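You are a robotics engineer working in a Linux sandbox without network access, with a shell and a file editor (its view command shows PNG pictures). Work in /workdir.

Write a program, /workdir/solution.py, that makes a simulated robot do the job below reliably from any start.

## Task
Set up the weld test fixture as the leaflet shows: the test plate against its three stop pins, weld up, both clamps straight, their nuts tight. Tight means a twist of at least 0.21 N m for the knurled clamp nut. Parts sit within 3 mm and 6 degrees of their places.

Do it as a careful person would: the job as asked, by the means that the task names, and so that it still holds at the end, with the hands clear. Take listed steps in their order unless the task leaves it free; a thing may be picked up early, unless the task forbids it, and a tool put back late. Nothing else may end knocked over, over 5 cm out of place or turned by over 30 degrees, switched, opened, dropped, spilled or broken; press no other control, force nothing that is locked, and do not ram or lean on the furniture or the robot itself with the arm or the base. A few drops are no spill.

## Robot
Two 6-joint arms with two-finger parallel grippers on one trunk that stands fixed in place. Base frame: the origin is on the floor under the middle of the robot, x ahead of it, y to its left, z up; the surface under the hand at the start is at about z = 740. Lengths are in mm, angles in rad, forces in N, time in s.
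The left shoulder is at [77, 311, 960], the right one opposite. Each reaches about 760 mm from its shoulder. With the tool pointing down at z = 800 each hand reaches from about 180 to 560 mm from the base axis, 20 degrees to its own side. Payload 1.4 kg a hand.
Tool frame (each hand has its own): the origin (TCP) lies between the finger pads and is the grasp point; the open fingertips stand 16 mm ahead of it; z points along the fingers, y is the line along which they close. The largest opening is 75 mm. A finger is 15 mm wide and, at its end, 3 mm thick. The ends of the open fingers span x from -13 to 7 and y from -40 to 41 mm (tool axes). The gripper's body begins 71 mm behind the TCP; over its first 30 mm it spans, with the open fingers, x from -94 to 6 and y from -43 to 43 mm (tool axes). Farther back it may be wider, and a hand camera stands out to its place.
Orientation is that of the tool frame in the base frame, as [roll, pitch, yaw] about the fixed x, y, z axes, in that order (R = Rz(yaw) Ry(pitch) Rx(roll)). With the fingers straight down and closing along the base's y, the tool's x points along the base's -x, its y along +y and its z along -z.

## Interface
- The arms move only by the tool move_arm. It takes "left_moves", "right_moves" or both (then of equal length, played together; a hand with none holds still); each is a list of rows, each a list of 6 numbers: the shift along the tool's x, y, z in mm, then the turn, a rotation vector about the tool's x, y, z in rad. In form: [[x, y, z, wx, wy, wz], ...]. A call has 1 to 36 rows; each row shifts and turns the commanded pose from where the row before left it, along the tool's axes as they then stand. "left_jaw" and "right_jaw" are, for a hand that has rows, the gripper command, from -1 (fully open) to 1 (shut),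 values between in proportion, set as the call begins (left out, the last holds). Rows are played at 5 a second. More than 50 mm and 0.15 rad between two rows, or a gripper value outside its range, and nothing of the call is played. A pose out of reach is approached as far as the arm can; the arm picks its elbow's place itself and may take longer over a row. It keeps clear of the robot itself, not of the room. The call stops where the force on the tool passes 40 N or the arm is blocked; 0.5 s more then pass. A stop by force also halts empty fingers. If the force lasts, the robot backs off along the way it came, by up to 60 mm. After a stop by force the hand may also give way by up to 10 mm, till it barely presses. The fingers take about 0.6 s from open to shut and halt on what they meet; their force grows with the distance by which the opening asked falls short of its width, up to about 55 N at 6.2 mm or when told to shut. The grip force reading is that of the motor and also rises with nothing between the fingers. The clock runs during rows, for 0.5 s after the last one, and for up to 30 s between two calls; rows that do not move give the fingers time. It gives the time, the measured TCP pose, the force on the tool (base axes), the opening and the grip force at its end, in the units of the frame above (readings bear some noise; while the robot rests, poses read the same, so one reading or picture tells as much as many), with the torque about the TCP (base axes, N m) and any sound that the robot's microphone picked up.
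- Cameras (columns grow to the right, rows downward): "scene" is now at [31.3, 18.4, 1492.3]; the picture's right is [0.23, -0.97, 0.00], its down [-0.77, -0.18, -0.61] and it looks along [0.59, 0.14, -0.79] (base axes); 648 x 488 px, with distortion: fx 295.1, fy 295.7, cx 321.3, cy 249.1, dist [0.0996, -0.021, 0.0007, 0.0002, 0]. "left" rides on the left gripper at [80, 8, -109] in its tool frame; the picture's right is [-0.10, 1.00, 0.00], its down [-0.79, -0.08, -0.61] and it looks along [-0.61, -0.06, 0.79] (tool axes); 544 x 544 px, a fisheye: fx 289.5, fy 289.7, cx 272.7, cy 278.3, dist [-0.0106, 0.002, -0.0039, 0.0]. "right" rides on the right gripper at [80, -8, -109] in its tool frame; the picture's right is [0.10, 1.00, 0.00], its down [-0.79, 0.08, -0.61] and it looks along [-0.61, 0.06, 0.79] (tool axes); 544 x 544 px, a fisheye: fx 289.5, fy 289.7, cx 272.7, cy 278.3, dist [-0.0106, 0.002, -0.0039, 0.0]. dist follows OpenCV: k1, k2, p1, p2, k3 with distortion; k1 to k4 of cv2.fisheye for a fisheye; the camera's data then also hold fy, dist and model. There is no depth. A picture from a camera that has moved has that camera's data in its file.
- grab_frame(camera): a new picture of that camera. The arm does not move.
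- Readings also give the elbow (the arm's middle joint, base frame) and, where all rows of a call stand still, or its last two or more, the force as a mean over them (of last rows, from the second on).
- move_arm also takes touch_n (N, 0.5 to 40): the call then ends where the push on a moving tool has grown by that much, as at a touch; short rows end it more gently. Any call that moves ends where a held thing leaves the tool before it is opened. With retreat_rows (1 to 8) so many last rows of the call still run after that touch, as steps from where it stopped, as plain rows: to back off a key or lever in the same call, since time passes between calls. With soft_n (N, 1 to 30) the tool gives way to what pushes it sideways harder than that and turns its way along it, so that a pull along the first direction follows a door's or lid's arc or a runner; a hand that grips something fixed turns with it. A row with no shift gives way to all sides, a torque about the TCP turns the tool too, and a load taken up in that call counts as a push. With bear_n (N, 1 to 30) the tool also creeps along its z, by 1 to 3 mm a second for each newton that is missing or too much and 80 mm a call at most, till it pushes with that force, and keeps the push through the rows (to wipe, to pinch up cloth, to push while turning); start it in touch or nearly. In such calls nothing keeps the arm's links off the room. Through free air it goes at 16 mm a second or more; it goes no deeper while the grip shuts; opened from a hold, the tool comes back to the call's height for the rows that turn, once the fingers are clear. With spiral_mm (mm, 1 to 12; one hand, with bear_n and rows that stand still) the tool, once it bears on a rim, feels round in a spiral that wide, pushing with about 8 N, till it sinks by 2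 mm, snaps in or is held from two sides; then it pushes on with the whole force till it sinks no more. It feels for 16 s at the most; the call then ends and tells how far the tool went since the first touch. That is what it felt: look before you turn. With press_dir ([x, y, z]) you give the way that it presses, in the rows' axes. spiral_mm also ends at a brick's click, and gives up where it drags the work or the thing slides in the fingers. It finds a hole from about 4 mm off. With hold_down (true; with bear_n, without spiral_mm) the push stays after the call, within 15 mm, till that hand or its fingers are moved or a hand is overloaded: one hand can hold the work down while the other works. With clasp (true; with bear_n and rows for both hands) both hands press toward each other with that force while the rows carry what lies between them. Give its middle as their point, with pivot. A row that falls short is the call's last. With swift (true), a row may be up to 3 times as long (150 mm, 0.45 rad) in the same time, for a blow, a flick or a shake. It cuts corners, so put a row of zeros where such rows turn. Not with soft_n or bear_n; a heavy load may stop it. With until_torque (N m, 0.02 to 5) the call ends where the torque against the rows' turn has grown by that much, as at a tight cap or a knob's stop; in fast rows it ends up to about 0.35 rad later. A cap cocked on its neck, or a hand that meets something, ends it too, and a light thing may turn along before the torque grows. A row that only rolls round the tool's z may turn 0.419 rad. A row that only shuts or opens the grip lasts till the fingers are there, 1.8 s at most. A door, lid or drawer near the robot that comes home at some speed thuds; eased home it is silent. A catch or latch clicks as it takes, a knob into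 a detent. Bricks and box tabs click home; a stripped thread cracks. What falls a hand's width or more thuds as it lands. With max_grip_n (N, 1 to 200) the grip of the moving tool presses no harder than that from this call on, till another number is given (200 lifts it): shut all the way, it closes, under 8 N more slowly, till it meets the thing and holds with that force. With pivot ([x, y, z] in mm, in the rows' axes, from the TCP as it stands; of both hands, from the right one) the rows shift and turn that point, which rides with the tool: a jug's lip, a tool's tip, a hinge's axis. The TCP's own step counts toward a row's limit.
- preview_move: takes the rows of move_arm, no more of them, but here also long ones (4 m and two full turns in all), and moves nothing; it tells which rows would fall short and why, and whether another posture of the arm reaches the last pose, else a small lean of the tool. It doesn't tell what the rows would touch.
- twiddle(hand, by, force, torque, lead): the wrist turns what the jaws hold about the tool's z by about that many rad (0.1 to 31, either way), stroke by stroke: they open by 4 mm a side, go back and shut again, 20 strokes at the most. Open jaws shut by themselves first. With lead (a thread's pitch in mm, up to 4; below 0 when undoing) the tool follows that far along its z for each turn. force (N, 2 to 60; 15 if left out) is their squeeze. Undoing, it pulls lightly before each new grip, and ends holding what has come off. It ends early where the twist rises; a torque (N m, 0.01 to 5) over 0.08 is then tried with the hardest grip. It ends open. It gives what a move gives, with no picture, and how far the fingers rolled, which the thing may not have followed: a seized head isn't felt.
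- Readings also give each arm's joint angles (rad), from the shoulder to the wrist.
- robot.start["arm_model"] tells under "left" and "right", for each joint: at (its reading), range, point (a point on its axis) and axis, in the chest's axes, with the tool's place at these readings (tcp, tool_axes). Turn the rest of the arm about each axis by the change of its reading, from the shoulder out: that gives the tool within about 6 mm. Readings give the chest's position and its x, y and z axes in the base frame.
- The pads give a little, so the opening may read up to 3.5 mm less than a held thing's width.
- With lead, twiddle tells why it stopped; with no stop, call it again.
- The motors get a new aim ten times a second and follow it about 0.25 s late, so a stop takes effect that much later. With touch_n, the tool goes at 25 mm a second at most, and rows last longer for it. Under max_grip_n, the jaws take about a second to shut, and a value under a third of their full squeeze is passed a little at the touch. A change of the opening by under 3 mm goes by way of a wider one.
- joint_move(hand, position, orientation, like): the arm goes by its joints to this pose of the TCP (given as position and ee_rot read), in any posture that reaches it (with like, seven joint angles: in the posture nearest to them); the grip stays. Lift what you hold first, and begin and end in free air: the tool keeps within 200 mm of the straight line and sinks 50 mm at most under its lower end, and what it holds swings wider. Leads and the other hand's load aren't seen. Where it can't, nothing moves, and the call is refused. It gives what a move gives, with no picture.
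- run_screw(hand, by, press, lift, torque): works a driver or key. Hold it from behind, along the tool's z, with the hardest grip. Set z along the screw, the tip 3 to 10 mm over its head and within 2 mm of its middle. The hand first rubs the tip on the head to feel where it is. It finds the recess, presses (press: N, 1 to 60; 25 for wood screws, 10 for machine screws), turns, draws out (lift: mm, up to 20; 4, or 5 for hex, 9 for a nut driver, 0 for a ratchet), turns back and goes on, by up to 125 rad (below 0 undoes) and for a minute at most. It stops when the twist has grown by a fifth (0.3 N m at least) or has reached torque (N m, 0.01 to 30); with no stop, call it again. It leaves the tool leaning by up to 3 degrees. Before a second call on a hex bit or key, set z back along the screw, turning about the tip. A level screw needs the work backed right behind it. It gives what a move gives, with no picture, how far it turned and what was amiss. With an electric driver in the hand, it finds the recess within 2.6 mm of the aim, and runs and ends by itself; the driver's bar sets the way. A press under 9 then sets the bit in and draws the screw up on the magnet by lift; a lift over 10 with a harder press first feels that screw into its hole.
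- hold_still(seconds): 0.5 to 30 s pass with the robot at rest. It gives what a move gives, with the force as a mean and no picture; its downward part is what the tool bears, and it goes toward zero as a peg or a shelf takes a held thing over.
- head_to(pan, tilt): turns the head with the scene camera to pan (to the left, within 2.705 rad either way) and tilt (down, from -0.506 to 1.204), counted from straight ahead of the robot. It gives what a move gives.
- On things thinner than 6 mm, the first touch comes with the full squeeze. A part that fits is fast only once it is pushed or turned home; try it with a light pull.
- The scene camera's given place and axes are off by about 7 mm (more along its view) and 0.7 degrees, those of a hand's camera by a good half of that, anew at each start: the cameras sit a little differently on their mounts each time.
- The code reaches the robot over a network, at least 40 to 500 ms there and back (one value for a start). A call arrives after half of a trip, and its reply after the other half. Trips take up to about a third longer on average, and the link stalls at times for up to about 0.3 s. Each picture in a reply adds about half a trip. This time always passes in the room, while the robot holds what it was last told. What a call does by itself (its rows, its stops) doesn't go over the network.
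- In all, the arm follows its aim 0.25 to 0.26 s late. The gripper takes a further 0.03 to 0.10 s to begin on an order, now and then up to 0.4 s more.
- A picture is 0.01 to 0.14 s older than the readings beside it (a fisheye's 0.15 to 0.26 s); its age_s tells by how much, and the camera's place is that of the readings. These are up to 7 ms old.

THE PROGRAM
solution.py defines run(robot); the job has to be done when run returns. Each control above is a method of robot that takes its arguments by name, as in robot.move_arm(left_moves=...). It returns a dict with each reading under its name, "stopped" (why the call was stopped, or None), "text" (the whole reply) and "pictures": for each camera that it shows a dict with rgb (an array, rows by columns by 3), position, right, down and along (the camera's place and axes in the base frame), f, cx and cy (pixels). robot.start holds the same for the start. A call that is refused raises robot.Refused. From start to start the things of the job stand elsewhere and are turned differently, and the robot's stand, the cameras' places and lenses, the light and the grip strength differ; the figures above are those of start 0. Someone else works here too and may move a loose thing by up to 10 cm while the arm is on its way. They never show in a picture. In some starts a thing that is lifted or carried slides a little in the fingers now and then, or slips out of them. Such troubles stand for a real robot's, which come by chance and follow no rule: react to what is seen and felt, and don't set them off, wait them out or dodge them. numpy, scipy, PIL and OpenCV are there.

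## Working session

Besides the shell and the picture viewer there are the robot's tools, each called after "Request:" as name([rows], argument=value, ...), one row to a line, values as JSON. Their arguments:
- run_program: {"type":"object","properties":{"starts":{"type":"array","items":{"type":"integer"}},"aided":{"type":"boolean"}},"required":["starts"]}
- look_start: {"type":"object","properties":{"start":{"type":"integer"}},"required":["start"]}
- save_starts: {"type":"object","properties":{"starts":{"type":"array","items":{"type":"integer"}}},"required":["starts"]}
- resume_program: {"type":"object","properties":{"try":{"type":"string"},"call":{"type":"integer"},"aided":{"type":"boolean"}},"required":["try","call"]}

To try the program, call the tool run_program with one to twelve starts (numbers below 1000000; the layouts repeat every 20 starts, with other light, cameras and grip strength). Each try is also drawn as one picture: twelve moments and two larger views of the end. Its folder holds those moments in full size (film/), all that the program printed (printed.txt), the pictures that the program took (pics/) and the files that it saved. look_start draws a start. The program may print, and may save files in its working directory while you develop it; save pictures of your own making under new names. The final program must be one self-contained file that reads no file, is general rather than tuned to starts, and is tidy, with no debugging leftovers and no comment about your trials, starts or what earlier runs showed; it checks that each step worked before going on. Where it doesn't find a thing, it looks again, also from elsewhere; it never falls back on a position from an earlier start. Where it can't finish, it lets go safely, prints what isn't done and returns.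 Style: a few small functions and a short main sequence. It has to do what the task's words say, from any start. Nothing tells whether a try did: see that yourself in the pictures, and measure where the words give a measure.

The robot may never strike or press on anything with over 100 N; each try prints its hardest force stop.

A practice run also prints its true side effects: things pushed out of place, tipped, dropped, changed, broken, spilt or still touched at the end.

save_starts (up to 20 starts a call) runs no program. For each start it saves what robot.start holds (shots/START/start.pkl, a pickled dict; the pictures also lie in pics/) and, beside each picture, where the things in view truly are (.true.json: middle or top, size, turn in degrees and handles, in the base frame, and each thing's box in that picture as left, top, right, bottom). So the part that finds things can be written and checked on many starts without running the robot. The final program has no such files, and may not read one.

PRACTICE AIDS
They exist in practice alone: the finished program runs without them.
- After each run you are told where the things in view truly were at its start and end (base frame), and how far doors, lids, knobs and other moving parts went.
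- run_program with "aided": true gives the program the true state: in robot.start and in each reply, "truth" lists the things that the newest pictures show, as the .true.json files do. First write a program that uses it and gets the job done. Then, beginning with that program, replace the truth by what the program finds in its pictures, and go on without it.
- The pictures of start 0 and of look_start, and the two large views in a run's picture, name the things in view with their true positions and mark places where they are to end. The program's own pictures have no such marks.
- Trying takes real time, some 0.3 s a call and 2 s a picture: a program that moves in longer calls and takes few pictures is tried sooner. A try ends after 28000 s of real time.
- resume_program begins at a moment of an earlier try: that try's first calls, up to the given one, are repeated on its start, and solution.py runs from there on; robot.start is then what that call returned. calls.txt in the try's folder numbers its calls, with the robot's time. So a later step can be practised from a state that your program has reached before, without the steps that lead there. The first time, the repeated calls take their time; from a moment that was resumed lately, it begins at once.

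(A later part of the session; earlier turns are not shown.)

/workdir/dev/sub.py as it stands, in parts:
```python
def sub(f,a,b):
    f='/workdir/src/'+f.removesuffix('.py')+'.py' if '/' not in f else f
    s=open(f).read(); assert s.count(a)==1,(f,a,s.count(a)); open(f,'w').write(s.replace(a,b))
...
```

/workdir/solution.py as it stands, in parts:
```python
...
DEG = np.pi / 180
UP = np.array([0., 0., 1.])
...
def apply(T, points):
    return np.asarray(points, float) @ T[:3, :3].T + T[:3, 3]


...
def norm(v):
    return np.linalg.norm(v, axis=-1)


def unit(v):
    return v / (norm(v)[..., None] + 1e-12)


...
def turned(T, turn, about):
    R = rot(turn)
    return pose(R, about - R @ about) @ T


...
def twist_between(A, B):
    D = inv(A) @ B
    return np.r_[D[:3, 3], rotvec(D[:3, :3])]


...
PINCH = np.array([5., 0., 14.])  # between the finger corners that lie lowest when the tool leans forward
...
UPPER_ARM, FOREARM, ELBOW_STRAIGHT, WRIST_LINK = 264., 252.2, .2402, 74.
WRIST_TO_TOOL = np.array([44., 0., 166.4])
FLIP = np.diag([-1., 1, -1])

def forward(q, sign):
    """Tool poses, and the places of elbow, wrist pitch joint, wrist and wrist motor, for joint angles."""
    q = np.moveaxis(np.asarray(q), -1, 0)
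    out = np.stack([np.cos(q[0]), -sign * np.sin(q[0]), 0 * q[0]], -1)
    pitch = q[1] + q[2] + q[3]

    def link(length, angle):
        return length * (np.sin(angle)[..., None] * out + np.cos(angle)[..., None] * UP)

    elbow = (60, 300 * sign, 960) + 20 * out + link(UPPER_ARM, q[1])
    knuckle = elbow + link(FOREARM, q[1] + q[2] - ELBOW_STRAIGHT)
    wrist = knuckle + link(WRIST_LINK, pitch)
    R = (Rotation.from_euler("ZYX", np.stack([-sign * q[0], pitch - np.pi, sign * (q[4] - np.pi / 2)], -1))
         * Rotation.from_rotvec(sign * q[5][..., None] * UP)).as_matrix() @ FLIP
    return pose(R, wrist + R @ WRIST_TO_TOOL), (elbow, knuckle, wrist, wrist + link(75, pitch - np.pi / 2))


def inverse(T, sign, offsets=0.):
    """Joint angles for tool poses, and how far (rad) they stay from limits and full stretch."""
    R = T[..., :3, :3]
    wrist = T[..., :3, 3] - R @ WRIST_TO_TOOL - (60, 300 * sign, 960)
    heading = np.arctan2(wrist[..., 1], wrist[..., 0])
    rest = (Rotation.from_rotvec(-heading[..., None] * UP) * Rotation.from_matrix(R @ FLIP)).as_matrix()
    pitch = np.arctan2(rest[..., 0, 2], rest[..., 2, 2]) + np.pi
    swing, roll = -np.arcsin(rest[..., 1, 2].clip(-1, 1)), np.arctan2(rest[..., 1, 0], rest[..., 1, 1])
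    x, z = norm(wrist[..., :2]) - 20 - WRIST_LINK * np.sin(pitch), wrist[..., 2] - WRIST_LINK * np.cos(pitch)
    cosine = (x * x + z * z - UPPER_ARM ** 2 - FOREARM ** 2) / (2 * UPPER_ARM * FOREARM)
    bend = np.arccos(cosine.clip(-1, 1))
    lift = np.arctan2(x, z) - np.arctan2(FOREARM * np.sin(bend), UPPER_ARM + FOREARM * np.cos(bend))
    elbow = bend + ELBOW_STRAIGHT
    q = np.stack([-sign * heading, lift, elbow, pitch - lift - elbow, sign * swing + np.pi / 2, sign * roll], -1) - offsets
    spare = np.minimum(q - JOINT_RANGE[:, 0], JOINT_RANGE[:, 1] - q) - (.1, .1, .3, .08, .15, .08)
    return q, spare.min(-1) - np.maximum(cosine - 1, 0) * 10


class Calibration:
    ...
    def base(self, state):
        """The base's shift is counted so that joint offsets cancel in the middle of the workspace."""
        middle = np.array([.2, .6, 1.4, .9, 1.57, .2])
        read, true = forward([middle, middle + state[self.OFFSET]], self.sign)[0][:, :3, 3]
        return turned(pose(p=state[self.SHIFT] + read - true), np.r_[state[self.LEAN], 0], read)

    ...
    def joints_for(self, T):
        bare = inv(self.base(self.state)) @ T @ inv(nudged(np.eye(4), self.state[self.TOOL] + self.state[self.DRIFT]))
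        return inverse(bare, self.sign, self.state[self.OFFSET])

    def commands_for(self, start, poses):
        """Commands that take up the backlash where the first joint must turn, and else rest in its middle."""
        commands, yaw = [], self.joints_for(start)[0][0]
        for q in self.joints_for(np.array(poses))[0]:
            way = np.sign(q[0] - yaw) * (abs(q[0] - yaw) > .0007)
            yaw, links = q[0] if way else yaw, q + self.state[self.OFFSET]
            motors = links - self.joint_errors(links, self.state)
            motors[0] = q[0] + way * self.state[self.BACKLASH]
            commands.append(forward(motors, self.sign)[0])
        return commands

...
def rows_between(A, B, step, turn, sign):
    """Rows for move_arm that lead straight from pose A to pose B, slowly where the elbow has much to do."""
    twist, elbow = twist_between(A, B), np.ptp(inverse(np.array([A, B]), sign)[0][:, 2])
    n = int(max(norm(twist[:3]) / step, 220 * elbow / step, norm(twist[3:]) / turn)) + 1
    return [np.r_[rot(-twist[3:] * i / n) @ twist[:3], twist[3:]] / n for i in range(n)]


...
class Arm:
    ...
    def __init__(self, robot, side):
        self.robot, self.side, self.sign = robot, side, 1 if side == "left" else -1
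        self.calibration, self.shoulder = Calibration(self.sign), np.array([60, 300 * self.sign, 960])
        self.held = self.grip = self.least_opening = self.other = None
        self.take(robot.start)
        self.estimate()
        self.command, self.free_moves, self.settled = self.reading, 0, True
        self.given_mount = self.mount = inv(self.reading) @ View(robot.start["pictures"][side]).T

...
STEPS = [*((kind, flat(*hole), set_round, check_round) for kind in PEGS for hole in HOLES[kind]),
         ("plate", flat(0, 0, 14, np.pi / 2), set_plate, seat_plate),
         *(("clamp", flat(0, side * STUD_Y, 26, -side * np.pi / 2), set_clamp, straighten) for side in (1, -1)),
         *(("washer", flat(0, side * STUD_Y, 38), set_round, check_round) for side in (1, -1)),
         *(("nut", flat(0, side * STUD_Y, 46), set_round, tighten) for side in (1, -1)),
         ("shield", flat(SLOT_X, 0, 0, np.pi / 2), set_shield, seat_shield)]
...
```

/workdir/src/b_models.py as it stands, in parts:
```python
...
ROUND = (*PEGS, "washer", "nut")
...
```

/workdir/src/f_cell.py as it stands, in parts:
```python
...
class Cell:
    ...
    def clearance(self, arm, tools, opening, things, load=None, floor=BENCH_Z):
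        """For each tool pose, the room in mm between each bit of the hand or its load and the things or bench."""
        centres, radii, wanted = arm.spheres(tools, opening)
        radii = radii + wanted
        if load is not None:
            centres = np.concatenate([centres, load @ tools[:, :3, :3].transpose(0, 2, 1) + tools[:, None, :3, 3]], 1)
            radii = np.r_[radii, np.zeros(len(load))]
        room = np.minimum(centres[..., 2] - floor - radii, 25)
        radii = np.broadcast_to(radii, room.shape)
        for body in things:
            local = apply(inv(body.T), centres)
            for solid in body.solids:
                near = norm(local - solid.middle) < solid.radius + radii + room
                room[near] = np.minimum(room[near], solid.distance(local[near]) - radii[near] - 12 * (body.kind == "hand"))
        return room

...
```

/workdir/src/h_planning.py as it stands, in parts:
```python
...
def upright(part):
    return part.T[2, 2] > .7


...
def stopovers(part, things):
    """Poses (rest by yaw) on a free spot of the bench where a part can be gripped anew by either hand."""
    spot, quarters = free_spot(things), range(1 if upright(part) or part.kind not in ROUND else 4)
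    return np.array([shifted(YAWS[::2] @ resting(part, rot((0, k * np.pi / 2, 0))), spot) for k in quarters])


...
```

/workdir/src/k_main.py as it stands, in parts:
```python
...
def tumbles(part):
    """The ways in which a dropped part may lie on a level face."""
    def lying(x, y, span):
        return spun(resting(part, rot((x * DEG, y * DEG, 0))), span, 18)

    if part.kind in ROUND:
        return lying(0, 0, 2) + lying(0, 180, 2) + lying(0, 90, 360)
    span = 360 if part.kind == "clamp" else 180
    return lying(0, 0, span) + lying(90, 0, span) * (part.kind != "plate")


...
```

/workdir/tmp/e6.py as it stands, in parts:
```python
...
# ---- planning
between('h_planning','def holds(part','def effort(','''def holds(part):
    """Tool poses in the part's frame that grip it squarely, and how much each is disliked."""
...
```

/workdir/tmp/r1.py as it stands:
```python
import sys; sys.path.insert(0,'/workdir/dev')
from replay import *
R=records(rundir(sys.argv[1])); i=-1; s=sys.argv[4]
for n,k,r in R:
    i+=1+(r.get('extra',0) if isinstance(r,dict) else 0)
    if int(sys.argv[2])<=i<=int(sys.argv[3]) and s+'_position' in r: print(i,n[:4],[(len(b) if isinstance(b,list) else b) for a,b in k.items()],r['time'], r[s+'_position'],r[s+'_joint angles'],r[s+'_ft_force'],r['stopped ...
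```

```bash
cd /workdir && cat > tmp/c1.py <<'EOF'
import sys,glob,base64,os,numpy as np
rows=[]
for d in sorted(glob.glob('/workdir/runs/02[1-7]_start*')):
    cps=sorted(glob.glob(d+'/cp*.pkl'))
    if not cps: continue
    g={'__name__':'sol'}; exec(open(d+'/solution.py').read(),g)
    cell=g['restore'](None,base64.b64encode(open(cps[-1],'rb').read()))[0]
    s=d[14:]
    for arm in cell.arms:
        c=arm.calibration; q=np.array([.1,1.2,.7,1,.9,-.9])
        T=g['forward'](q+c.state[:6],c.sign)[0]
        s+='  | %s shift %s off %s'%(arm.side[0],((c.base(c.state)@T)[:3,3]-T[:3,3]).round(0),(c.state[:6]*57.3).round(1))
    print(s)
EOF
export OMP_NUM_THREADS=1 OPENBLAS_NUM_THREADS=1; python3 tmp/c1.py; ./lg 027_start134 311 345; ./lg 025_start114 313 345
```

```text
021_start82  | l shift [ 9. -1.  6.] off [-0.8  0.1 -0.3  2.4 -1.2  1.8]  | r shift [-4. -7.  2.] off [ 0.2 -0.3 -0.  -2.3 -0.9  0.5]
021_start87  | l shift [31.  3.  5.] off [-0.5 -0.2  0.2  2.3 -0.8  0.7]  | r shift [38.  4.  5.] off [ 0.6  0.4 -0.9  4.6  1.8  0.7]
021_start88  | l shift [-18.   8.  14.] off [-0.5 -0.1  0.7 -2.6 -0.9  1.1]  | r shift [-3.  5.  3.] off [ 0.2 -0.2 -0.2  1.9  0.1  1.1]
021_start90  | l shift [-15.  -7.   7.] off [-0.4 -0.1  0.  -2.2 -1.1 -0.6]  | r shift [ 4. -5.  6.] off [ 0.2 -0.1  0.2  1.9  0.8 -2.4]
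021_start91  | l shift [-16. -11.   7.] off [-0.3 -0.3 -0.2 -3.6 -1.8 -2. ]  | r shift [ -7. -16.   6.] off [-0.4 -0.2 -0.4 -1.7 -1.3  0.3]
021_start92  | l shift [-10.  18.   4.] off [-0.6 -0.6  0.1 -0.7 -1.6 -1.7]  | r shift [-9. 21.  4.] off [ 0.6 -0.9  0.4 -1.1  1.8 -0.4]
021_start93  | l shift [23.  2.  3.] off [-0.2  0.  -0.5  2.5 -1.2 -1.1]  | r shift [28. -1.  3.] off [-0.4  0.3 -0.6  4.6 -0.6  1.3]
021_start94  | l shift [-21.  -3.  10.] off [-0.8  0.2 -0.6 -4.9 -0.1 -0.2]  | r shift [ 3. -6.  2.] off [ 1.5 -0.4 -0.8 -1.   2.3  4. ]
021_start95  | l shift [ 8. 10.  9.] off [-0.6  0.   0.4  0.3 -1.8  1.4]  | r shift [10.  2.  4.] off [-0.1 -0.2 -0.   1.2 -0.5  4.5]
021_start97  | l shift [15. 16.  3.] off [ 0.2 -0.4  0.3  1.6 -3.3  1.1]  | r shift [ 4. 12.  5.] off [-1.6 -0.4  0.4  1.6 -0.5  0. ]
021_start98  | l shift [ 8. -3.  5.] off [ 0.3 -0.7  0.6 -2.5  1.8 -3.6]  | r shift [21.  2.  0.] off [ 0.6 -1.   0.3  0.7  1.8  2.5]
021_start99  | l shift [26. 12.  7.] off [ 0.7  0.7 -0.5  4.2 -0.8 -1.2]  | r shift [ 6. 10.  2.] off [-1.  -0.3 -0.5  1.9  0.1  2.5]
022_start35  | l shift [ 9. -5.  9.] off [-0.8 -0.   0.2  0.3 -1.8  1.3]  | r shift [ 13. -13.   4.] off [ 0.1 -0.4 -0.   1.3 -0.6  4.2]
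022_start39  | l shift [34. -3.  7.] off [-0.7  0.   0.6  3.4 -0.8 -0.8]  | r shift [29. -7.  0.] off [ 0.6 -0.4 -0.5  2.1  0.   2.4]
022_start49  | l shift [18.  3.  6.] off [-0.8 -0.   0.4  2.  -1.3 -0.4]  | r shift [18. -0.  6.] off [ 0.6 -0.5  0.   0.3  0.1  1.2]
022_start60  | l shift [ 12. -21.   7.] off [-0.1 -0.7  0.7  1.8  0.7 -0.2]  | r shift [-15. -21.   7.] off [-0.6 -0.4 -0.1 -3.6 -2.7 -1.4]
022_start61  | l shift [18. -0.  5.] off [-0.2  0.1  0.2  3.  -0.4  1.5]  | r shift [-10.  -6.   2.] off [-0.1  0.2 -1.9 -1.9 -0.9  0.5]
022_start82  | l shift [12. -1.  8.] off [-0.4 -0.   0.3  2.1 -1.2  2.1]  | r shift [-1. -5. -4.] off [ 0.3 -0.8  0.1 -1.8 -0.9  0.8]
022_start88  | l shift [-18.   9.  12.] off [-0.2 -0.5  0.5 -2.5 -0.9  1.4]  | r shift [-4.  5.  3.] off [ 0.2 -0.1 -0.6  2.   0.1  1. ]
022_start90  | l shift [-15.  -5.   5.] off [-0.2 -0.4  0.2 -2.1 -1.2 -0.5]  | r shift [ 3. -5.  5.] off [ 0.2 -0.2  0.1  2.1  0.8 -2.3]
022_start92  | l shift [-8. 17.  8.] off [-0.6 -0.4  0.3 -1.1 -1.5 -1.6]  | r shift [-9. 20. 10.] off [ 0.7 -0.4  0.5 -1.8  1.8 -0.4]
022_start93  | l shift [24.  1.  5.] off [-0.2 -0.3  0.1  2.1 -1.2 -1.1]  | r shift [30. -1. 10.] off [-0.2  0.1  0.4  3.3 -0.7  1.4]
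022_start97  | l shift [17. 15.  5.] off [ 0.2 -0.4  0.5  1.4 -3.2  1.1]  | r shift [ 5. 12.  6.] off [-1.6 -0.5  0.5  1.3 -0.5  0.1]
022_start98  | l shift [ 7. -3.  5.] off [ 0.3 -0.4  0.3 -2.3  1.8 -3.5]  | r shift [21.  3.  1.] off [ 0.5 -0.8  0.2  0.7  1.7  2.4]
023_start20  | l shift [31.  1.  8.] off [ 0.4 -0.   0.6  2.   0.5  0.1]  | r shift [-1. -5.  1.] off [-0.8  0.  -1.6 -2.4 -2.7 -1.3]
023_start26  | l shift [ 8. -1.  7.] off [-0.  -0.3  0.4  0.8 -1.1 -3. ]  | r shift [-10.  -0.   4.] off [-0.2 -0.5 -0.4 -2.2 -0.1 -1.9]
023_start33  | l shift [-11.  -3.   7.] off [-0.1  0.1  0.3  2.3 -1.2 -0.8]  | r shift [-9. -8.  5.] off [-0.2  0.8 -1.2  4.3 -0.6  0.9]
023_start60  | l shift [ 11. -19.   8.] off [ 0.2 -0.3  0.6  1.8  0.6 -0. ]  | r shift [-19. -23.   6.] off [-0.7  0.1 -0.8 -3.3 -2.8 -1.4]
023_start64  | l shift [33.  3.  6.] off [-0.  -0.4  1.   2.6 -2.   1.7]  | r shift [11.  1.  7.] off [ 0.1 -0.2  0.1 -1.   1.6 -1.4]
023_start69  | l shift [ 9. -5.  6.] off [-1.6 -0.2  0.3  1.7 -1.2 -0.8]  | r shift [14. -6.  6.] off [ 1.1 -0.3 -0.   0.2  0.2  1.3]
023_start79  | l shift [19. -3.  3.] off [-0.3 -0.5  0.5  4.3 -0.8 -0.7]  | r shift [ 8. -6.  1.] off [ 0.3 -0.1 -0.6  2.1  0.   2.5]
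023_start90  | l shift [-17.  -6.   6.] off [-0.3 -0.2 -0.2 -2.2 -1.1 -0.5]  | r shift [ 4. -6.  6.] off [ 0.3 -0.4  0.1  1.7  0.8 -2.3]
023_start92  | l shift [-8. 19.  8.] off [-0.4 -0.4  0.1 -1.  -1.5 -1.5]  | r shift [-9. 21.  6.] off [ 0.5 -0.5  0.  -1.1  1.8 -0.5]
023_start93  | l shift [25.  1.  4.] off [-0.2 -0.3  0.2  2.3 -1.1 -1.1]  | r shift [25. -3.  5.] off [-0.3  0.7 -0.6  4.  -0.7  1.3]
024_start100  | l shift [ 5.  4. 10.] off [-0.3  0.2  0.2  2.   0.6 -0. ]  | r shift [-18.  -1.   6.] off [-0.1  0.1 -0.6 -3.4 -2.7 -1.8]
024_start101  | l shift [13. -0.  4.] off [-0.2  0.2 -0.6  3.5 -0.2  1.3]  | r shift [-12.  -3.   6.] off [-0.3 -0.1 -0.6 -3.1 -1.   0.5]
024_start102  | l shift [18.  6.  6.] off [-0.8  0.1 -0.3  2.5 -1.2  1.8]  | r shift [ 6. -0.  6.] off [ 0.3 -0.4  0.  -2.1 -0.9  0.6]
024_start103  | l shift [-3. -4.  7.] off [ 0.1 -0.3  0.3 -0.8  2.3 -1.9]  | r shift [15.  1. 10.] off [ 0.3  0.6 -0.4  2.8 -0.6 -2.5]
024_start104  | l shift [1. 6. 5.] off [-1.3 -0.  -0.   3.2 -2.   1.6]  | r shift [-6.  3.  9.] off [ 1.2 -0.4  0.4 -1.5  1.7 -1.1]
024_start105  | l shift [-22.   6.   6.] off [-0.7  0.3 -1.1 -3.6 -1.2 -1.8]  | r shift [8. 6. 7.] off [ 0.6 -0.1  0.1  0.8  0.8 -0.3]
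024_start106  | l shift [ 7.  5. 10.] off [-0.7  0.1  0.5  0.4 -1.1 -3. ]  | r shift [-5.  6.  7.] off [ 0.3 -0.2 -0.1 -2.4 -0.1 -2. ]
024_start107  | l shift [22. -0.  7.] off [ 0.2  0.2 -0.1  2.1 -0.8  0.8]  | r shift [23. -1.  5.] off [-0.1  0.4 -0.6  4.3  1.9  0.7]
024_start108  | l shift [ 9. -4. 12.] off [-0.3 -0.4  1.  -2.5 -1.   1.4]  | r shift [20. -7.  3.] off [-0.  -0.1 -0.4  2.   0.1  1. ]
024_start109  | l shift [10. 11.  6.] off [-0.5 -0.1  0.4  1.8 -1.2 -0.5]  | r shift [4. 9. 3.] off [ 0.1 -0.6  0.3  0.3  0.2  1.4]
024_start110  | l shift [11. -9.  6.] off [-1.2 -0.4 -0.  -1.9 -1.2 -0.4]  | r shift [38. -7.  6.] off [ 1.  -0.1  0.1  2.1  0.8 -2.6]
024_start111  | l shift [-20.   3.   7.] off [ 0.4 -0.1 -0.4 -3.6 -1.8 -2.3]  | r shift [-19.  -1.   5.] off [-1.1 -0.4 -0.3 -1.7 -1.2  0.2]
025_start112  | l shift [-30.  -2.   6.] off [-1.8 -0.3 -0.1 -1.  -1.6 -1.7]  | r shift [-17.   1.   4.] off [ 1.7 -0.7  0.4 -1.2  1.9 -0.6]
025_start113  | l shift [ 6. -6.  4.] off [-0.4 -0.2 -0.3  2.5 -1.1 -1.1]  | r shift [ 12. -11.   4.] off [-0.   0.7 -0.8  4.3 -0.6  1.1]
025_start114  | l shift [-21.   4.  10.] off [-1.   0.3 -0.6 -4.9  0.  -0.2]  | r shift [3. 2. 2.] off [ 1.5 -0.6 -0.5 -1.2  2.2  3.8]
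025_start115  | l shift [ 4. -5. 10.] off [-0.3 -0.1  0.5  0.3 -1.8  1.2]  | r shift [  3. -13.   4.] off [-0.4 -0.3 -0.1  1.3 -0.5  4.4]
025_start116  | l shift [4. 4. 2.] off [ 0.1 -0.4  0.1 -2.2 -1.8  4. ]  | r shift [12.  1.  5.] off [-0.9 -0.5  0.7  0.9 -0.1 -1.2]
025_start117  | l shift [13.  8.  4.] off [-0.5 -0.3  0.4  1.6 -3.3  1.4]  | r shift [10.  3.  6.] off [-0.8 -0.4  0.8  1.6 -0.5 -0. ]
025_start118  | l shift [-11. -12.   4.] off [ 0.2 -0.7  0.3 -2.4  1.8 -3.9]  | r shift [ 1. -5. -1.] off [ 0.6 -0.9 -0.   0.8  1.7  2.4]
025_start119  | l shift [31.  6.  6.] off [-0.4  0.5 -0.5  4.3 -0.8 -1.1]  | r shift [23.  3. -0.] off [ 0.2 -0.6 -0.2  1.9  0.1  2.4]
025_start120  | l shift [-2. 18.  9.] off [ 0.3  0.2  0.3  2.   0.6 -0.3]  | r shift [-32.  13.   7.] off [-0.8  0.2 -0.7 -3.5 -2.8 -1.8]
025_start121  | l shift [21. 15.  6.] off [ 0.3  0.3 -0.5  3.4 -0.2  1.5]  | r shift [-11.  12.   6.] off [-0.9 -0.  -1.  -3.1 -1.   0.8]
025_start123  | l shift [  6. -13.   6.] off [ 0.4 -0.4  0.4 -0.8  2.3 -1.9]  | r shift [23. -8.  8.] off [ 0.1  0.  -0.1  2.9 -0.6 -2.5]
025_start124  | l shift [21.  7.  4.] off [-0.4 -0.2  0.1  3.3 -2.1  1.4]  | r shift [4. 5. 8.] off [ 0.4 -0.5  0.6 -1.4  1.6 -1.1]
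027_start134  | l shift [-16.  -2.  10.] off [-0.7  0.2 -0.6 -5.   0.  -0.1]  | r shift [ 4. -4.  3.] off [ 1.2 -0.4 -0.7 -1.2  2.3  3.8]
311   refit post 0.90/76 [ 0.4 -1.3  0.2  0.  -0.  -0. ] [575.8 106.6 762.2]
311   RESULT post [ 0.4 -1.3  0.2  0.  -0.  -0. ]
311 STEP plate [ 0.  0. 14.]
311   plan plate left take 2.3 on 2.7 direct 5.0 from [651 232 745] h-63 t51 to [571   6 783] h-82 t52 True
317   DOUBT
317   refit plate 0.80/99 [-1.2  0.  -0.2  0.   0.  -0.1] [653.9 223.  739.8]
322   refit plate 0.48/56 [ 4.1 -8.   0.1  0.   0.   0.2] [658.1 215.  740. ]
326   at grasp [-3.2 -0.1 -0.8  0.2  0.3  0.1] [4.6 0.4 0.6]
327   closed [-1.3 -0.  -1.5  0.2  0.   0.1] [13.  -0.1  0.3] 49.5
328   plate goal [ -4.6  -6.    2.1 -14.1  -0.1 179.5]
335   measure plate 1.5 0 0 0.58/85 [-0.6  6.4 -0.4  0.8 -0.1  0.2]
340   measure plate 0.7 0 0 0.67/89 [ 0.1 -0.1 -0.   0.  -0.   0.1]
341   set down [-0.2  1.1 -0.9  0.6  0.5  0.5] [-13.    5.3   2.9]
313   refit post 0.94/79 [ 0.4 -0.8  0.1  0.   0.  -0. ] [572.  114.3 762.1]
313   RESULT post [ 0.4 -0.8  0.1  0.   0.  -0. ]
313 STEP plate [ 0.  0. 14.]
313   plan plate left take 2.8 on 1.6 direct 4.4 from [650 231 744] h-63 t51 to [568   3 782] h-84 t51 True
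319   DOUBT
319   refit plate 0.80/99 [-0.2 -0.5 -0.1  0.   0.   0.2] [649.9 230.2 739.9]
325   DOUBT
325   refit plate 0.66/82 [-0.1  0.7  0.6  0.   0.   0.6] [649.8 230.9 740.4]
328   at grasp [-0.   0.1 -0.7 -0.5  0.2  0. ] [-1.9 -0.5  0.3]
329   closed [ 2.1  1.9 -1.2  0.2 -0.1  0.2] [-8.1 -0.7  0.2] 49.8
330   plate goal [ -4.5  -6.1   1.4  -9.4  -0.1 179.8]
337   measure plate 1.5 0 0 0.64/90 [ 3.1  0.4 -0.2  1.   0.5  0.1]
341   measure plate 0.7 0 0 0.55/67 [-0.1 -1.1 -0.1 -0.2  0.1  0.1]
342   set down [-1.7  1.3 -1.   0.3  0.8  0.4] [-11.3   4.    2.4]
```

```bash
cd /workdir && cat src/a_geometry.py | sed -n 1,102p; cat build.py; cat dev/cases.py; ls tmp/cases | head -80; sed -n 50,90p dev/head.py; cat dev/drop.py | head -60
```

```text
"""Sets up the weld test fixture in the leaflet's order, guided by the hand cameras."""
import contextlib
import itertools

import cv2
import numpy as np
from scipy.ndimage import gaussian_filter1d, maximum_filter1d
from scipy.spatial.transform import Rotation

DEG = np.pi / 180
UP = np.array([0., 0., 1.])


class Trouble(Exception):
    """A step did not work."""


class Lost(Trouble):
    """A part is not where it was thought to be."""

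    def __init__(self, part):
        super().__init__(f"the {part.kind} is not where it was")


# ---------------------------------------------------------------- rigid poses

def pose(R=np.eye(3), p=(0, 0, 0)):
    T = np.zeros(np.broadcast_shapes(np.shape(R)[:-2], np.shape(p)[:-1]) + (4, 4))
    T[..., :3, :3], T[..., :3, 3], T[..., 3, 3] = R, p, 1
    return T


def inv(T):
    return pose(T[:3, :3].T, -T[:3, :3].T @ T[:3, 3])


def apply(T, points):
    return np.asarray(points, float) @ T[:3, :3].T + T[:3, 3]


def rot(vector):
    return cv2.Rodrigues(np.asarray(vector, float))[0]


def rotvec(R):
    return Rotation.from_matrix(R).as_rotvec()


def norm(v):
    return np.linalg.norm(v, axis=-1)


def unit(v):
    return v / (norm(v)[..., None] + 1e-12)


def best_of(candidates):
    """The candidate whose first entry is the greatest."""
    return max(candidates, key=lambda candidate: candidate[0])


def wrap(angle, period=2 * np.pi):
    return (angle + period / 2) % period - period / 2


def flat(x=0., y=0., z=0., yaw=0.):
    return pose(rot(UP * yaw), (x, y, z))


def yaw_of(T):
    return np.arctan2(T[1, 0], T[0, 0])


def plumb(T):
    return flat(*T[:3, 3], yaw_of(T))


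def shifted(T, shift):
    return pose(T[..., :3, :3], T[..., :3, 3] + shift)


def turned(T, turn, about):
    R = rot(turn)
    return pose(R, about - R @ about) @ T


def nudged(T, twist):
    """T shifted and turned along its own axes."""
    return T @ pose(rot(twist[3:]), twist[:3])


def twist_between(A, B):
    D = inv(A) @ B
    return np.r_[D[:3, 3], rotvec(D[:3, :3])]


def aimed(point, heading, tilt):
    """Tool poses with level jaws whose fingers lean from straight down toward the heading."""
    angles = np.stack(np.broadcast_arrays(heading, np.pi - tilt), -1)
    return pose(Rotation.from_euler("ZY", angles.reshape(-1, 2)).as_matrix().reshape(angles.shape[:-1] + (3, 3)), point)


"""build.py final | dev [extra.py] [resume RUNDIR CALL]"""
import sys,glob,re,base64
src=''.join(open(f).read() for f in sorted(glob.glob('/workdir/src/*.py')))
a=sys.argv[1:]
def build(a):
    if a[0]=='final': return re.sub(r'^ *#D .*\n','',src,flags=re.M)
    s=re.sub(r'^( *)#D ',r'\1',src,flags=re.M)+'\n\n'+open('/workdir/dev/head.py').read()+'\nRESUME=None\n'
    if 'resume' in a:
        i=a.index('resume'); d=glob.glob(f'/workdir/runs/{a[i+1]}*')[0]
        s+=f'RESUME={base64.b64encode(open(f"{d}/cp{int(a[i+2]):04d}.pkl","rb").read())!r}\n_D["n"]=_D["n0"]={int(a[i+2])}\n'
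    for f in a:
        if f.endswith('.py'): s+='\n'+open(f).read()
    return s+'''
_run=run
def run(robot):
    try: _run(_Rec(robot))
    except Exception: note(_tb.format_exc()); print('CRASH', _tb.format_exc()[-300:])
'''
if __name__=='__main__': open('/workdir/solution.py','w').write(build(a))
"""cases.py RUN... : stores each picture's calibrated view and the scene known then. load(run) rebuilds them with the present src."""
import sys; sys.path.insert(0,'/workdir/dev')
from replay import *
import replay as _r
def extract(run):
    out={}; last={}
    pic0=_r.Replay.pic
    def pic(s,c):
        last['p']=next(p for p in s.pics if p.endswith(c+'.png')); return pic0(s,c)
    _r.Replay.pic=pic
    def hook(g):
        for name in ('look','scene_picture'):
            def w(cell,*a,f=getattr(g['Cell'],name),**k):
                v=f(cell,*a,**k)
                out[g['_D']['n']]=dict(path=last['p'],view={k:x for k,x in vars(v).items() if k not in('rgb','hands')},
                    arms=[(a.T,a.opening,a.mount) for a in cell.arms],things=[(b.kind,b.T) for b in cell.things])
                return v
            setattr(g['Cell'],name,w)
    replay(run,hook=hook); _r.Replay.pic=pic0
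    pickle.dump(out,open(f'/workdir/tmp/cases/{run}.pkl','wb'))
def load(g,run,n):
    c=pickle.load(open(f'/workdir/tmp/cases/{run}.pkl','rb'))[n]
    v=object.__new__(g['View']); vars(v).update(c['view']); v.rgb=cv2.imread(c['path'])[...,::-1].astype(np.float32)
    cell=g['Cell'](type('r',(),dict(start=pickle.load(open('/workdir/shots/0/start.pkl','rb')))))
    for a,(a.T,a.opening,a.mount) in zip(cell.arms,c['arms']): pass
    v.hands=[a.body() for a in (cell.arms[::-1] if c['path'].endswith('right.png') else cell.arms)]
    cell.things=[g['make'](k,T) for k,T in c['things']]
    cell.fixture=next((b for b in cell.things if b.kind=='fixture'),None)
    return cell,v
def source():
    import build
    g={'__name__':'sol'}; exec(build.build(['dev']),g); g['_D'].update(replay=True,logname='/workdir/tmp/case.log'); return g
def overlay(g,v,b,size=250,w=None,text=''):
    p=v.project(b.edges(v.eye)[0]); lo,hi=p.min(0),p.max(0); c=(lo+hi)/2; w=w or max((hi-lo).max()*1.7,50); sc=size/w
    M=np.array([[sc,0,size/2-c[0]*sc],[0,sc,size/2-c[1]*sc]]); im=cv2.warpAffine((v.rgb.clip(0)/255)**.75*255,M,(size,size),flags=cv2.INTER_CUBIC).clip(0,255).astype(np.uint8)
    for q in p: cv2.circle(im,tuple(np.round((M@np.r_[q,1])*16).astype(int)),12,(255,0,255),-1,cv2.LINE_AA,4)
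    im=np.ascontiguousarray(im[::-1,::-1] if v.fisheye else im); cv2.putText(im,text,(3,14),0,.45,(255,255,0),1); return im
if __name__=='__main__':
    for r in sys.argv[1:]: extract(r)
010_start1.pkl
010_start15.pkl
010_start19.pkl
010_start3.pkl
010_start4.pkl
010_start5.pkl
010_start7.pkl
def ht(T):
    "pinch point, heading and tilt of a tool pose"
    return '%s h%.0f t%.0f' % (apply(T, PINCH).round().astype(int), np.arctan2(T[1, 2], T[0, 2]) * 57.3, np.arccos(-.99999 * T[2, 2]) * 57.3)
TEST = False
# practice only: lets go of carried parts now and then
import sys as _sys
DROP = dict(button=.45, pin=.35, post=.4, plate=.6, clamp=.5, washer=.5, nut=.5, shield=.5)
def inject(robot, name, k):
    if name != 'move_arm': return
    f, names, arm = _sys._getframe(), [], None
    while f:
        names.append(f.f_code.co_name)
        if names[-1] == 'play': arm = f.f_locals['self']
        f = f.f_back
    if 'follow' not in names or not arm.held or 'put_aside' in names: return
    rng = _D.setdefault('rng', np.random.default_rng(int(abs(sum(robot.start['left_position']) + sum(robot.start['right_ft_force'])) * 100)))
    first = id(arm.held) not in _D.setdefault('carried', set()); _D['carried'].add(id(arm.held))
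    if rng.random() > DROP[arm.held.kind] * first: return
    key, jaw = arm.side + '_moves', arm.side + '_jaw'; rows = k[key]; i = int(rng.integers(1, max(len(rows) - 2, 2)))
    robot.move_arm(**{key: rows[:i]})
    r0 = robot.move_arm(**{key: rows[i:i + 3], jaw: float(np.clip(1 - (arm.opening + 6) / 37.5, -1, 1))})
    reply = robot.move_arm(**{key: [STILL] * 4, jaw: 1.})
    _D['n'] += 2; note('INJECT', arm.held.kind, i, len(rows), reply[arm.side + '_position'], reply[arm.side + '_grip_width'])
    return dict(reply, stopped='injected', extra=2)
```

```bash
cd /workdir && cat dev/sub.py && python3 - <<'EOF'
import sys; sys.path.insert(0,'dev')
from sub import *
sub('d_arm','''WRIST_TO_TOOL = np.array([44., 0., 166.4])
''','''LEFT_SHOULDER, WRIST_TO_TOOL = np.array([60., 300., 960.]), np.array([44., 0., 166.4])
''')
sub('d_arm','elbow = (60, 300 * sign, 960) + 20 * out','elbow = LEFT_SHOULDER * (1, sign, 1) + 20 * out')
sub('d_arm','R @ WRIST_TO_TOOL - (60, 300 * sign, 960)','R @ WRIST_TO_TOOL - LEFT_SHOULDER * (1, sign, 1)')
sub('d_arm','np.array([60, 300 * self.sign, 960])','LEFT_SHOULDER * (1, self.sign, 1)')
sub('d_arm','''    def commands_for(self, start, poses):
''','''    def eased(self, T):
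        """Joint angles for a pose, with the tool leaned about its fingertips, or else drawn in, until the elbow is bent.

        Near full stretch the hand strays from its readings, the sooner the more the wrist's reading is off.
        """
        least, pinch = ELBOW_STRAIGHT + .05 + 1.25 * abs(self.state[self.OFFSET][3]) ** .5, apply(T, PINCH)
        axis = unit(np.cross(pinch - LEFT_SHOULDER * (1, self.sign, 1), UP))
        for lean in np.arange(0, 3.6, .1) * DEG:
            q = self.joints_for(turned(T, axis * lean, pinch))[0]
            if q[2] > least:
                break
        return q + max(least - q[2], 0) * np.array([0, -.5, 1, -.5, 0, 0])

    def commands_for(self, start, poses):
''')
sub('d_arm','for q in self.joints_for(np.array(poses))[0]:','for q in map(self.eased, poses):')
sub('d_arm','''slowly where the elbow has much to do."""
    twist, elbow = twist_between(A, B), np.ptp(inverse(np.array([A, B]), sign)[0][:, 2])
    n = int(max(norm(twist[:3]) / step, 220 * elbow / step, norm(twist[3:]) / turn)) + 1
''','''slowly where the elbow has much to do or is nearly straight."""
    twist, bends = twist_between(A, B), inverse(np.array([A, B]), sign)[0][:, 2] - ELBOW_STRAIGHT
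    n = int(max(norm(twist[:3]) / step, norm(twist[3:]) / turn, 220 * np.ptp(bends) / step, 6 * np.ptp(1 / bends.clip(.2)))) + 1
''')
EOF
python3 build.py dev resume 027_start134 311 && cat > tmp/only_plate.py <<'EOF'
STEPS[:] = STEPS[:9]
EOF
python3 build.py dev tmp/only_plate.py resume 027_start134 311; awk 'length>130' src/*.py | wc -l;  awk '{print length}' solution.py | sort -n | tail -3; python3 build.py final;  awk '{print length}' solution.py | sort -n | tail -3; python3 build.py dev tmp/only_plate.py resume 027_start134 311; grep -n "grab_frame" runs/026_start134/calls.txt | sed -n 95,130p | tr '\n' ';'
```

```text
def sub(f,a,b):
    f='/workdir/src/'+f.removesuffix('.py')+'.py' if '/' not in f else f
    s=open(f).read(); assert s.count(a)==1,(f,a,s.count(a)); open(f,'w').write(s.replace(a,b))
def between(f,a,b,new):
    "replace from the start of a up to the start of b"
    f='/workdir/src/'+f.removesuffix('.py')+'.py' if '/' not in f else f
    s=open(f).read(); assert s.count(a)==1,(f,a,s.count(a)); i=s.index(a); j=s.index(b,i+len(a)) if b else len(s); open(f,'w').write(s[:i]+new+s[j:])
13
141
266
31682
135
137
138
420:420 703.4 s grab_frame;422:422 705.5 s grab_frame;424:424 707.8 s grab_frame;428:428 720.2 s grab_frame;431:431 728.0 s grab_frame;434:434 734.7 s grab_frame;437:437 740.4 s grab_frame;440:440 748.8 s grab_frame;443:443 754.1 s grab_frame;447:447 769.6 s grab_frame;453:453 790.9 s grab_frame;456:456 805.4 s grab_frame;459:459 811.1 s grab_frame;462:462 819.1 s grab_frame;466:466 830.8 s grab_frame;471:471 848.0 s grab_frame;476:476 866.6 s grab_frame;480:480 887.6 s grab_frame;482:482 889.8 s grab_frame;484:484 892.2 s grab_frame;488:488 904.5 s grab_frame;491:491 912.4 s grab_frame;494:494 919.0 s grab_frame;497:497 924.7 s grab_frame;500:500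 933.0 s grab_frame;503:503 938.4 s grab_frame;506:506 942.3 s grab_frame;511:511 959.7 s grab_frame;517:517 988.8 s grab_frame;520:520 991.5 s grab_frame;532:532 1022.5 s grab_frame;537:537 1038.6 s grab_frame;540:540 1053.2 s grab_frame;543:543 1056.2 s grab_frame;553:553 1077.0 s grab_frame;554:554 1077.2 s grab_frame;
```

Request:
resume_program(try="027_start134", call=311)

```text
start 134: the program ran to its end; ended at 692 s after 111 calls; force stops 0; side effects: none; picture: runs/036_start134/film.png
truly, at the start (base frame, mm): rest button middle [404.0, 318.0, 763.0], turned -101.0 degrees; rest button middle [396.0, 276.0, 763.0], turned -101.0 degrees; rest button middle [387.0, 235.0, 763.0], turned -101.0 degrees; stop pin middle [379.0, 194.0, 767.0], turned -101.0 degrees; stop pin middle [453.0, 308.0, 767.0], turned -101.0 degrees; stop pin middle [445.0, 267.0, 767.0], turned -101.0 degrees; heel post middle [436.0, 225.0, 769.0], turned -101.0 degrees; heel post middle [428.0, 184.0, 769.0], turned -101.0 degrees; welded test plate middle [645.0, 221.0, 747.0], turned -63.0 degrees; strap clamp middle [477.0, -175.0, 746.0], turned -113.0 degrees; thick washer middle [575.0, -354.0, 744.0], turned -61.0 degrees; strap clamp middle [554.0, -235.0, 746.0], turned -85.0 degrees; thick washer middle [519.0, -343.0, 744.0], turned -97.0 degrees; spark shield middle [642.0, -272.0, 785.0], turned -84.0 degrees; knurled clamp nut middle [420.0, -269.0, 750.0], turned -10.0 degrees; knurled clamp nut middle [449.0, -359.0, 750.0], turned 22.0 degrees
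truly, at the end (base frame, mm): rest button middle [557.0, 40.0, 763.0], turned -110.0 degrees; stop pin middle [547.0, 62.0, 767.0], turned -107.0 degrees; stop pin middle [599.0, 26.0, 768.0], turned -91.0 degrees; stop pin middle [599.0, -26.0, 767.0], turned -126.0 degrees; heel post middle [566.0, 106.0, 769.0], turned -144.0 degrees; heel post middle [566.0, -106.0, 769.0], turned -102.0 degrees; welded test plate middle [567.0, -1.0, 783.0], turned -92.0 degrees; strap clamp middle [477.0, -175.0, 746.0], turned -113.0 degrees; thick washer middle [575.0, -354.0, 744.0], turned -61.0 degrees; strap clamp middle [554.0, -235.0, 746.0], turned -85.0 degrees; thick washer middle [519.0, -343.0, 744.0], turned -97.0 degrees; spark shield middle [642.0, -272.0, 785.0], turned -84.0 degrees; knurled clamp nut middle [420.0, -269.0, 750.0], turned -10.0 degrees; knurled clamp nut middle [449.0, -359.0, 750.0], turned 22.0 degrees; pin rack middle [416.0, 251.0, 751.0], turned -101.0 degrees
The fixture is set up.
```

```bash
cd /workdir && cat runs/036_start134/log.txt | head -48; python3 tmp/r1.py 036 0 32 left | cut -c1-170; sed -n 396,420p runs/026_start134/calls.txt | tr '\n' ';'; cat dev/fp.py
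```

```text
311 STEP plate [ 0.  0. 14.]
311   plan plate left take 2.3 on 2.7 direct 5.0 from [651 232 745] h-63 t51 to [571   6 783] h-82 t52 True
312   travel left [647.  238.7 822.2] top 855 merit 4.0
316   look left 0.86/108 [-4.2 -1.7  0.8  0.1  0.  -0.2]
316   refit plate 0.81/100 [-0.4 -0.  -0.6 -0.   0.  -0.2] [654.7 222.9 739.4]
316   travel left [646.7 238.7 776.1] top 823 merit 4.0
319   look left 0.86/61 [-1.6 -0.2  0.8 -0.  -0.  -0.1]
319   refit plate 0.70/71 [ 0.7  0.5  0.4 -0.   0.  -0.4] [655.4 223.4 739.8]
322   at grasp [-0.7 -0.5  0.3 -0.5 -1.9  0. ] [-9.3 -1.2  1.8]
323   closed [ 0.2 -0.6  1.3 -0.6 -2.1  0. ] [9.3 0.1 0.3] 49.9
324   plate goal [ -4.6  -6.    2.1 -14.1  -0.1 179.5]
324   travel left [568.6  13.  815.4] top 880 merit 4.0
324   travel right [ 260. -460.  990.] top 990 merit 10.0
327   watch [np.int64(70), np.int64(72), np.int64(101)] 101
327   travel right [482.  -68.3 901.7] top 990 merit 10.0
330   look right 0.81/190 [ 0.6 -0.4  0.1  0.   0.  -0. ]
331   look left 0.80/151 [ 0.1  2.2 -1.5  0.1  0.3  0.2]
331   measure plate 1.5 0 0 0.66/94 [0.5 0.9 1.6 0.5 0.  0.3]
335   look right 0.80/182 [-0. -0. -0.  0.  0. -0.]
336   look left 0.70/127 [-0.3 -0.3 -0.5  0.   0.2 -0. ]
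336   measure plate 0.7 0 0 0.57/78 [ 0.  -0.4 -0.  -0.1 -0.   0.1]
337   set down [-0.3 -1.6  0.1 -0.1  0.5 -0.2] [ 2.   1.  -1.7]
342   look left 0.79/207 [ 0.3 -0.   0.8 -0.1 -0.1  0. ]
343   look right 0.75/202 [-0. -0. -0.  0.  0.  0.]
343   refit plate 0.79/141 [-0.4 -0.5  0.   0.   0.   0.7] [571.2  -4.6 776. ]
343   gaps [5.2 5.8 6.9] [-5.  -6.5  0.  -0.   0.   0.7]
343   push plate right 7.5 mm cost 0.5 [-10  -2  -5] h12 t45
344   travel right [523.2   3.6 811.3] top 902 merit 4.0
344   travel left [260. 460. 990.] top 990 merit 4.3
346   watch [np.int64(137), np.int64(138), np.int64(139)] 31
347   travel left [512.9 157.5 885.4] top 975 merit 10.0
350   look right 0.73/201 [-0.  -0.3 -0.   0.1 -0.   0. ]
352   short 4.8
353   short 4.5
354   short 3.8
355   short 3.1
356   pushed [ 4.7  0.8 -2.2 -0.1  1.1  0.3] [-4.5 -1.9  0.5]
359   look left 0.80/182 [ 1.1 -0.1 -0.5  0.  -0.1  0.1]
360   look right 0.76/238 [-0.2 -0.3 -0.5  0.   0.1 -0. ]
360   refit plate 0.68/123 [-1.1 -7.1 -0.   0.  -0.  -4.9] [575.2  -5.1 776. ]
360   refit plate 0.68/122 [-1.2 -0.1 -0.  -0.  -0.  -4.9] [575.1  -5.1 776. ]
360   refit plate 0.67/121 [ 3.9 -0.6  0.  -0.  -0.  -5.5] [575.1  -5.1 776. ]
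360   gaps [ 3.  -1.4  5.6] [-1.1 -7.1 -0.   0.  -0.  -4.9]
360   push plate right 7.6 mm cost 1.4 [-4 -8 -6] h49 t51
360   travel right [544.7 -79.7 809.9] top 830 merit 4.0
361   watch [np.int64(36), np.int64(35), np.int64(66)] 129
361   travel left [532.8  74.4 869.3] top 885 merit 10.0
364   look right 0.67/145 [ 0.1  0.  -0.  -0.   0.  -0. ]
0 star [] 498.4 [567.7, 112.9, 804.2] [0.243, 0.845, 0.0, 1.452, 0.253, 1.077, -0.527] [0.2, -0.8, -2.6]  []
1 move [2, -0.9466666666666668] 504.9 [567.9, 113.4, 805.2] [0.243, 0.845, 0.0, 1.45, 0.255, 1.077, -0.527] [-1.7, 0.3, -1.2]  []
2 move [16] 508.8 [642.8, 233.2, 814.6] [-0.042, 1.234, 0.0, 0.661, 0.859, 0.794, -0.958] [1.9, -0.8, 1.1]  []
3 hold [0.5] 509.9 [642.8, 233.2, 814.5] [-0.042, 1.234, 0.0, 0.661, 0.859, 0.794, -0.958] [1.7, -0.1, 0.3]  []
4 hold [0.5] 510.9 [642.7, 233.2, 814.4] [-0.042, 1.234, 0.0, 0.663, 0.859, 0.794, -0.958] [0.6, 0.6, 0.6]  []
6 move [5] 512.8 [647.9, 234.3, 765.1] [-0.044, 1.332, 0.0, 0.668, 0.749, 0.787, -0.958] [-6.5, -1.3, 0.2]  []
7 hold [0.5] 513.9 [648.0, 234.3, 765.3] [-0.044, 1.332, 0.0, 0.668, 0.749, 0.787, -0.958] [-1.2, -0.4, 0.9]  []
9 move [4] 515.6 [648.2, 234.9, 750.8] [-0.045, 1.368, 0.0, 0.648, 0.738, 0.787, -0.969] [0.6, -0.1, -0.1]  []
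10 move [1] 516.3 [648.8, 234.6, 748.0] [-0.045, 1.363, 0.0, 0.672, 0.709, 0.785, -0.969] [11.8, 1.3, -1.2]  []
11 move [1] 517.1 [647.4, 234.4, 746.8] [-0.045, 1.363, 0.0, 0.681, 0.707, 0.784, -0.967] [-9.3, -1.2, 1.8]  []
12 move [3, 1.0] 518.5 [648.3, 234.4, 747.8] [-0.045, 1.365, 0.0, 0.672, 0.71, 0.78, -0.969] [9.3, 0.1, 0.3]  []
13 move [6] 520.4 [641.5, 237.3, 754.9] [-0.047, 1.342, 0.0, 0.677, 0.763, 0.801, -0.97] [-6.6, -1.2, -4.8]  []
14 move [36] 528.3 [640.9, 237.3, 755.1] [-0.047, 1.342, 0.0, 0.672, 0.77, 0.801, -0.97] [1.5, 1.1, -5.6]  []
15 move [7] 530.3 [640.9, 237.3, 755.1] [-0.047, 1.342, 0.0, 0.672, 0.77, 0.801, -0.97] [1.5, -0.2, -5.7]  []
16 move [23] 535.5 [560.2, 22.7, 794.5] [0.36, 1.087, 0.0, 1.028, 0.606, 0.831, -1.072] [-1.3, 1.0, -3.6]  []
17 move [28] 542.8 [560.0, 22.7, 794.0] [0.36, 1.089, 0.0, 1.028, 0.606, 0.833, -1.073] [-1.4, 1.4, -3.3]  []
18 hold [0.5] 543.9 [559.9, 22.4, 794.1] [0.36, 1.089, 0.0, 1.028, 0.606, 0.833, -1.073] [-1.1, 0.3, -2.4]  []
21 move [3] 545.7 [562.3, 15.4, 791.7] [0.365, 1.084, 0.0, 1.07, 0.525, 0.813, -1.066] [3.4, -1.4, -6.5]  []
22 hold [0.5] 546.8 [562.3, 15.4, 791.7] [0.365, 1.084, 0.0, 1.07, 0.525, 0.813, -1.066] [3.7, -0.5, -5.6]  []
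23 hold [0.5] 547.8 [562.3, 15.4, 791.7] [0.365, 1.084, 0.0, 1.07, 0.525, 0.813, -1.066] [4.0, -0.7, -5.5]  []
26 move [5] 551.2 [564.8, 11.6, 785.3] [0.365, 1.112, 0.0, 1.049, 0.511, 0.789, -1.073] [2.0, 1.0, -1.7]  []
27 move [3, 200, -0.5839999999999999] 552.6 [568.4, 6.2, 790.1] [0.365, 1.11, 0.0, 1.054, 0.471, 0.77, -1.068] [2.5, -1.4, -1.7]  []
28 move [6] 554.5 [573.3, 1.1, 835.4] [0.363, 1.038, 0.0, 1.037, 0.511, 0.735, -1.07] [-7.4, 2.9, 0.0]  []
29 hold [0.5] 555.6 [574.0, 1.1, 837.1] [0.361, 1.035, 0.0, 1.035, 0.511, 0.735, -1.072] [3.6, -1.7, -1.0]  []
30 hold [0.5] 556.7 [574.0, 1.1, 837.1] [0.361, 1.035, 0.0, 1.035, 0.511, 0.735, -1.072] [3.2, -0.8, -1.3]  []
396 619.0 s move_arm;397 621.6 s move_arm;398 629.6 s move_arm;399 631.6 s move_arm;400 632.6 s head_to;401 632.7 s grab_frame;402 642.0 s move_arm;403 643.4 s move_arm;404 644.5 s hold_still;405 644.5 s grab_frame;406 647.2 s move_arm;407 655.1 s move_arm;408 656.5 s move_arm;409 662.0 s move_arm;410 663.1 s hold_still;411 663.2 s grab_frame;412 669.7 s move_arm;413 677.5 s move_arm;414 680.7 s move_arm;415 681.8 s hold_still;416 681.9 s grab_frame;417 699.1 s move_arm;418 702.3 s move_arm;419 703.4 s head_to;420 703.4 s grab_frame;"""fp.py RUNDIR name[:x:y:w] ... -> tmp/a.png"""
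import sys,glob,cv2,numpy as np
d=glob.glob('/workdir/runs/'+sys.argv[1])[0]; ims=[]
for a in sys.argv[2:]:
    a=a.split(':'); p=glob.glob(f'{d}/pics/{int(a[0]):03d}_*.png')[0]; im=cv2.imread(p)
    if 'scene' not in p: im=im[::-1,::-1]
    x,y,w=map(int,a[1:]) if len(a)>1 else (im.shape[1]//2,im.shape[0]//2,min(im.shape[:2]))
    sc=400/w; im=cv2.warpAffine(np.ascontiguousarray(im),np.array([[sc,0,200-x*sc],[0,sc,200-y*sc]]),(400,400),flags=cv2.INTER_CUBIC); im=((im/255)**.75*255).astype(np.uint8)
    cv2.putText(im,p.split('/')[-1],(5,20),0,.6,(0,255,255),2); ims.append(im)
while len(ims)%4: ims.append(ims[0]*0)
cv2.imwrite('/workdir/tmp/a.png',np.vstack([np.hstack(ims[i:i+4]) for i in range(0,len(ims),4)]))
```

```bash
cd /workdir && python3 - <<'EOF'
import sys; sys.path.insert(0,'dev')
from sub import *
sub('f_cell','radii = np.r_[radii, np.zeros(len(load))]','radii = np.r_[radii, np.full(len(load), 8)]  # the arm sags under it')
sub('h_planning','range(1 if upright(part) or part.kind not in ROUND else 4)','range(1 if upright(part) or part.kind == "clamp" else 4)')
sub('k_main','''    span = 360 if part.kind == "clamp" else 180
    return lying(0, 0, span) + lying(90, 0, span) * (part.kind != "plate")
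''','''    span = 360 if part.kind == "clamp" else 180
    return lying(0, 0, span) + lying(90, 0, span)
''')
EOF
ls runs/026_start134/pics/*.png | sed 's/.*\///' | tail -62 | tr '\n' ' '; rm -f tmp/a.png; python3 dev/fp.py 026_start134 94 95 96 101 102 103 120 121 122 125 126 127
```

```text
476_right.png 479_right.png 482_right.png 485_right.png 489_left.png 492_left.png 496_right.png 503_left.png 506_left.png 509_left.png 512_scene.png 516_right.png 521_left.png 527_right.png 531_scene.png 533_scene.png 535_scene.png 539_right.png 542_right.png 545_right.png 548_right.png 551_left.png 554_left.png 558_left.png 563_right.png 569_left.png 573_left.png 585_right.png 590_left.png 594_left.png 597_left.png 607_right.png 608_left.png 612_right.png 613_left.png 619_left.png 620_right.png 627_scene.png 629_scene.png 634_right.png 637_right.png 644_left.png 647_left.png 650_left.png 659_right.png 660_left.png 664_right.png 665_left.png 671_left.png 672_right.png 678_scene.png 683_right.png 686_right.png 693_left.png 699_right.png 702_right.png 710_left.png 711_right.png 715_left.png 716_right.png 722_left.png 723_right.png Traceback (most recent call last):
  File "/workdir/dev/fp.py", line 5, in <module>
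    a=a.split(':'); p=glob.glob(f'{d}/pics/{int(a[0]):03d}_*.png')[0]; im=cv2.imread(p)
                      ~~~~~~~~~~~~~~~~~~~~~~~~~~~~~~~~~~~~~~~~~~~~^^^
IndexError: list index out of range
```

View /workdir/tmp/a.png

```text
The path /workdir/tmp/a.png does not exist. Please provide a valid path.
```

```bash
cd /workdir && ls runs/026_start134/pics/*.png | sed 's/.*\///' | tail -100 | head -40 | tr '\n' ' '; rm -f tmp/a.png; python3 dev/fp.py 026_start134 512 516 521 527 569 573 585 590 594 597 607 608
```

```text
266_right.png 277_left.png 278_right.png 282_left.png 283_right.png 328_left.png 329_right.png 337_left.png 338_right.png 343_right.png 346_right.png 356_left.png 357_right.png 360_left.png 362_right.png 368_left.png 369_right.png 374_left.png 377_left.png 387_right.png 388_left.png 392_right.png 393_left.png 400_left.png 401_right.png 408_left.png 413_left.png 422_scene.png 426_left.png 430_left.png 435_left.png 448_scene.png 452_right.png 458_left.png 464_right.png 468_scene.png 470_scene.png 472_scene.png 476_right.png 479_right.png 
```

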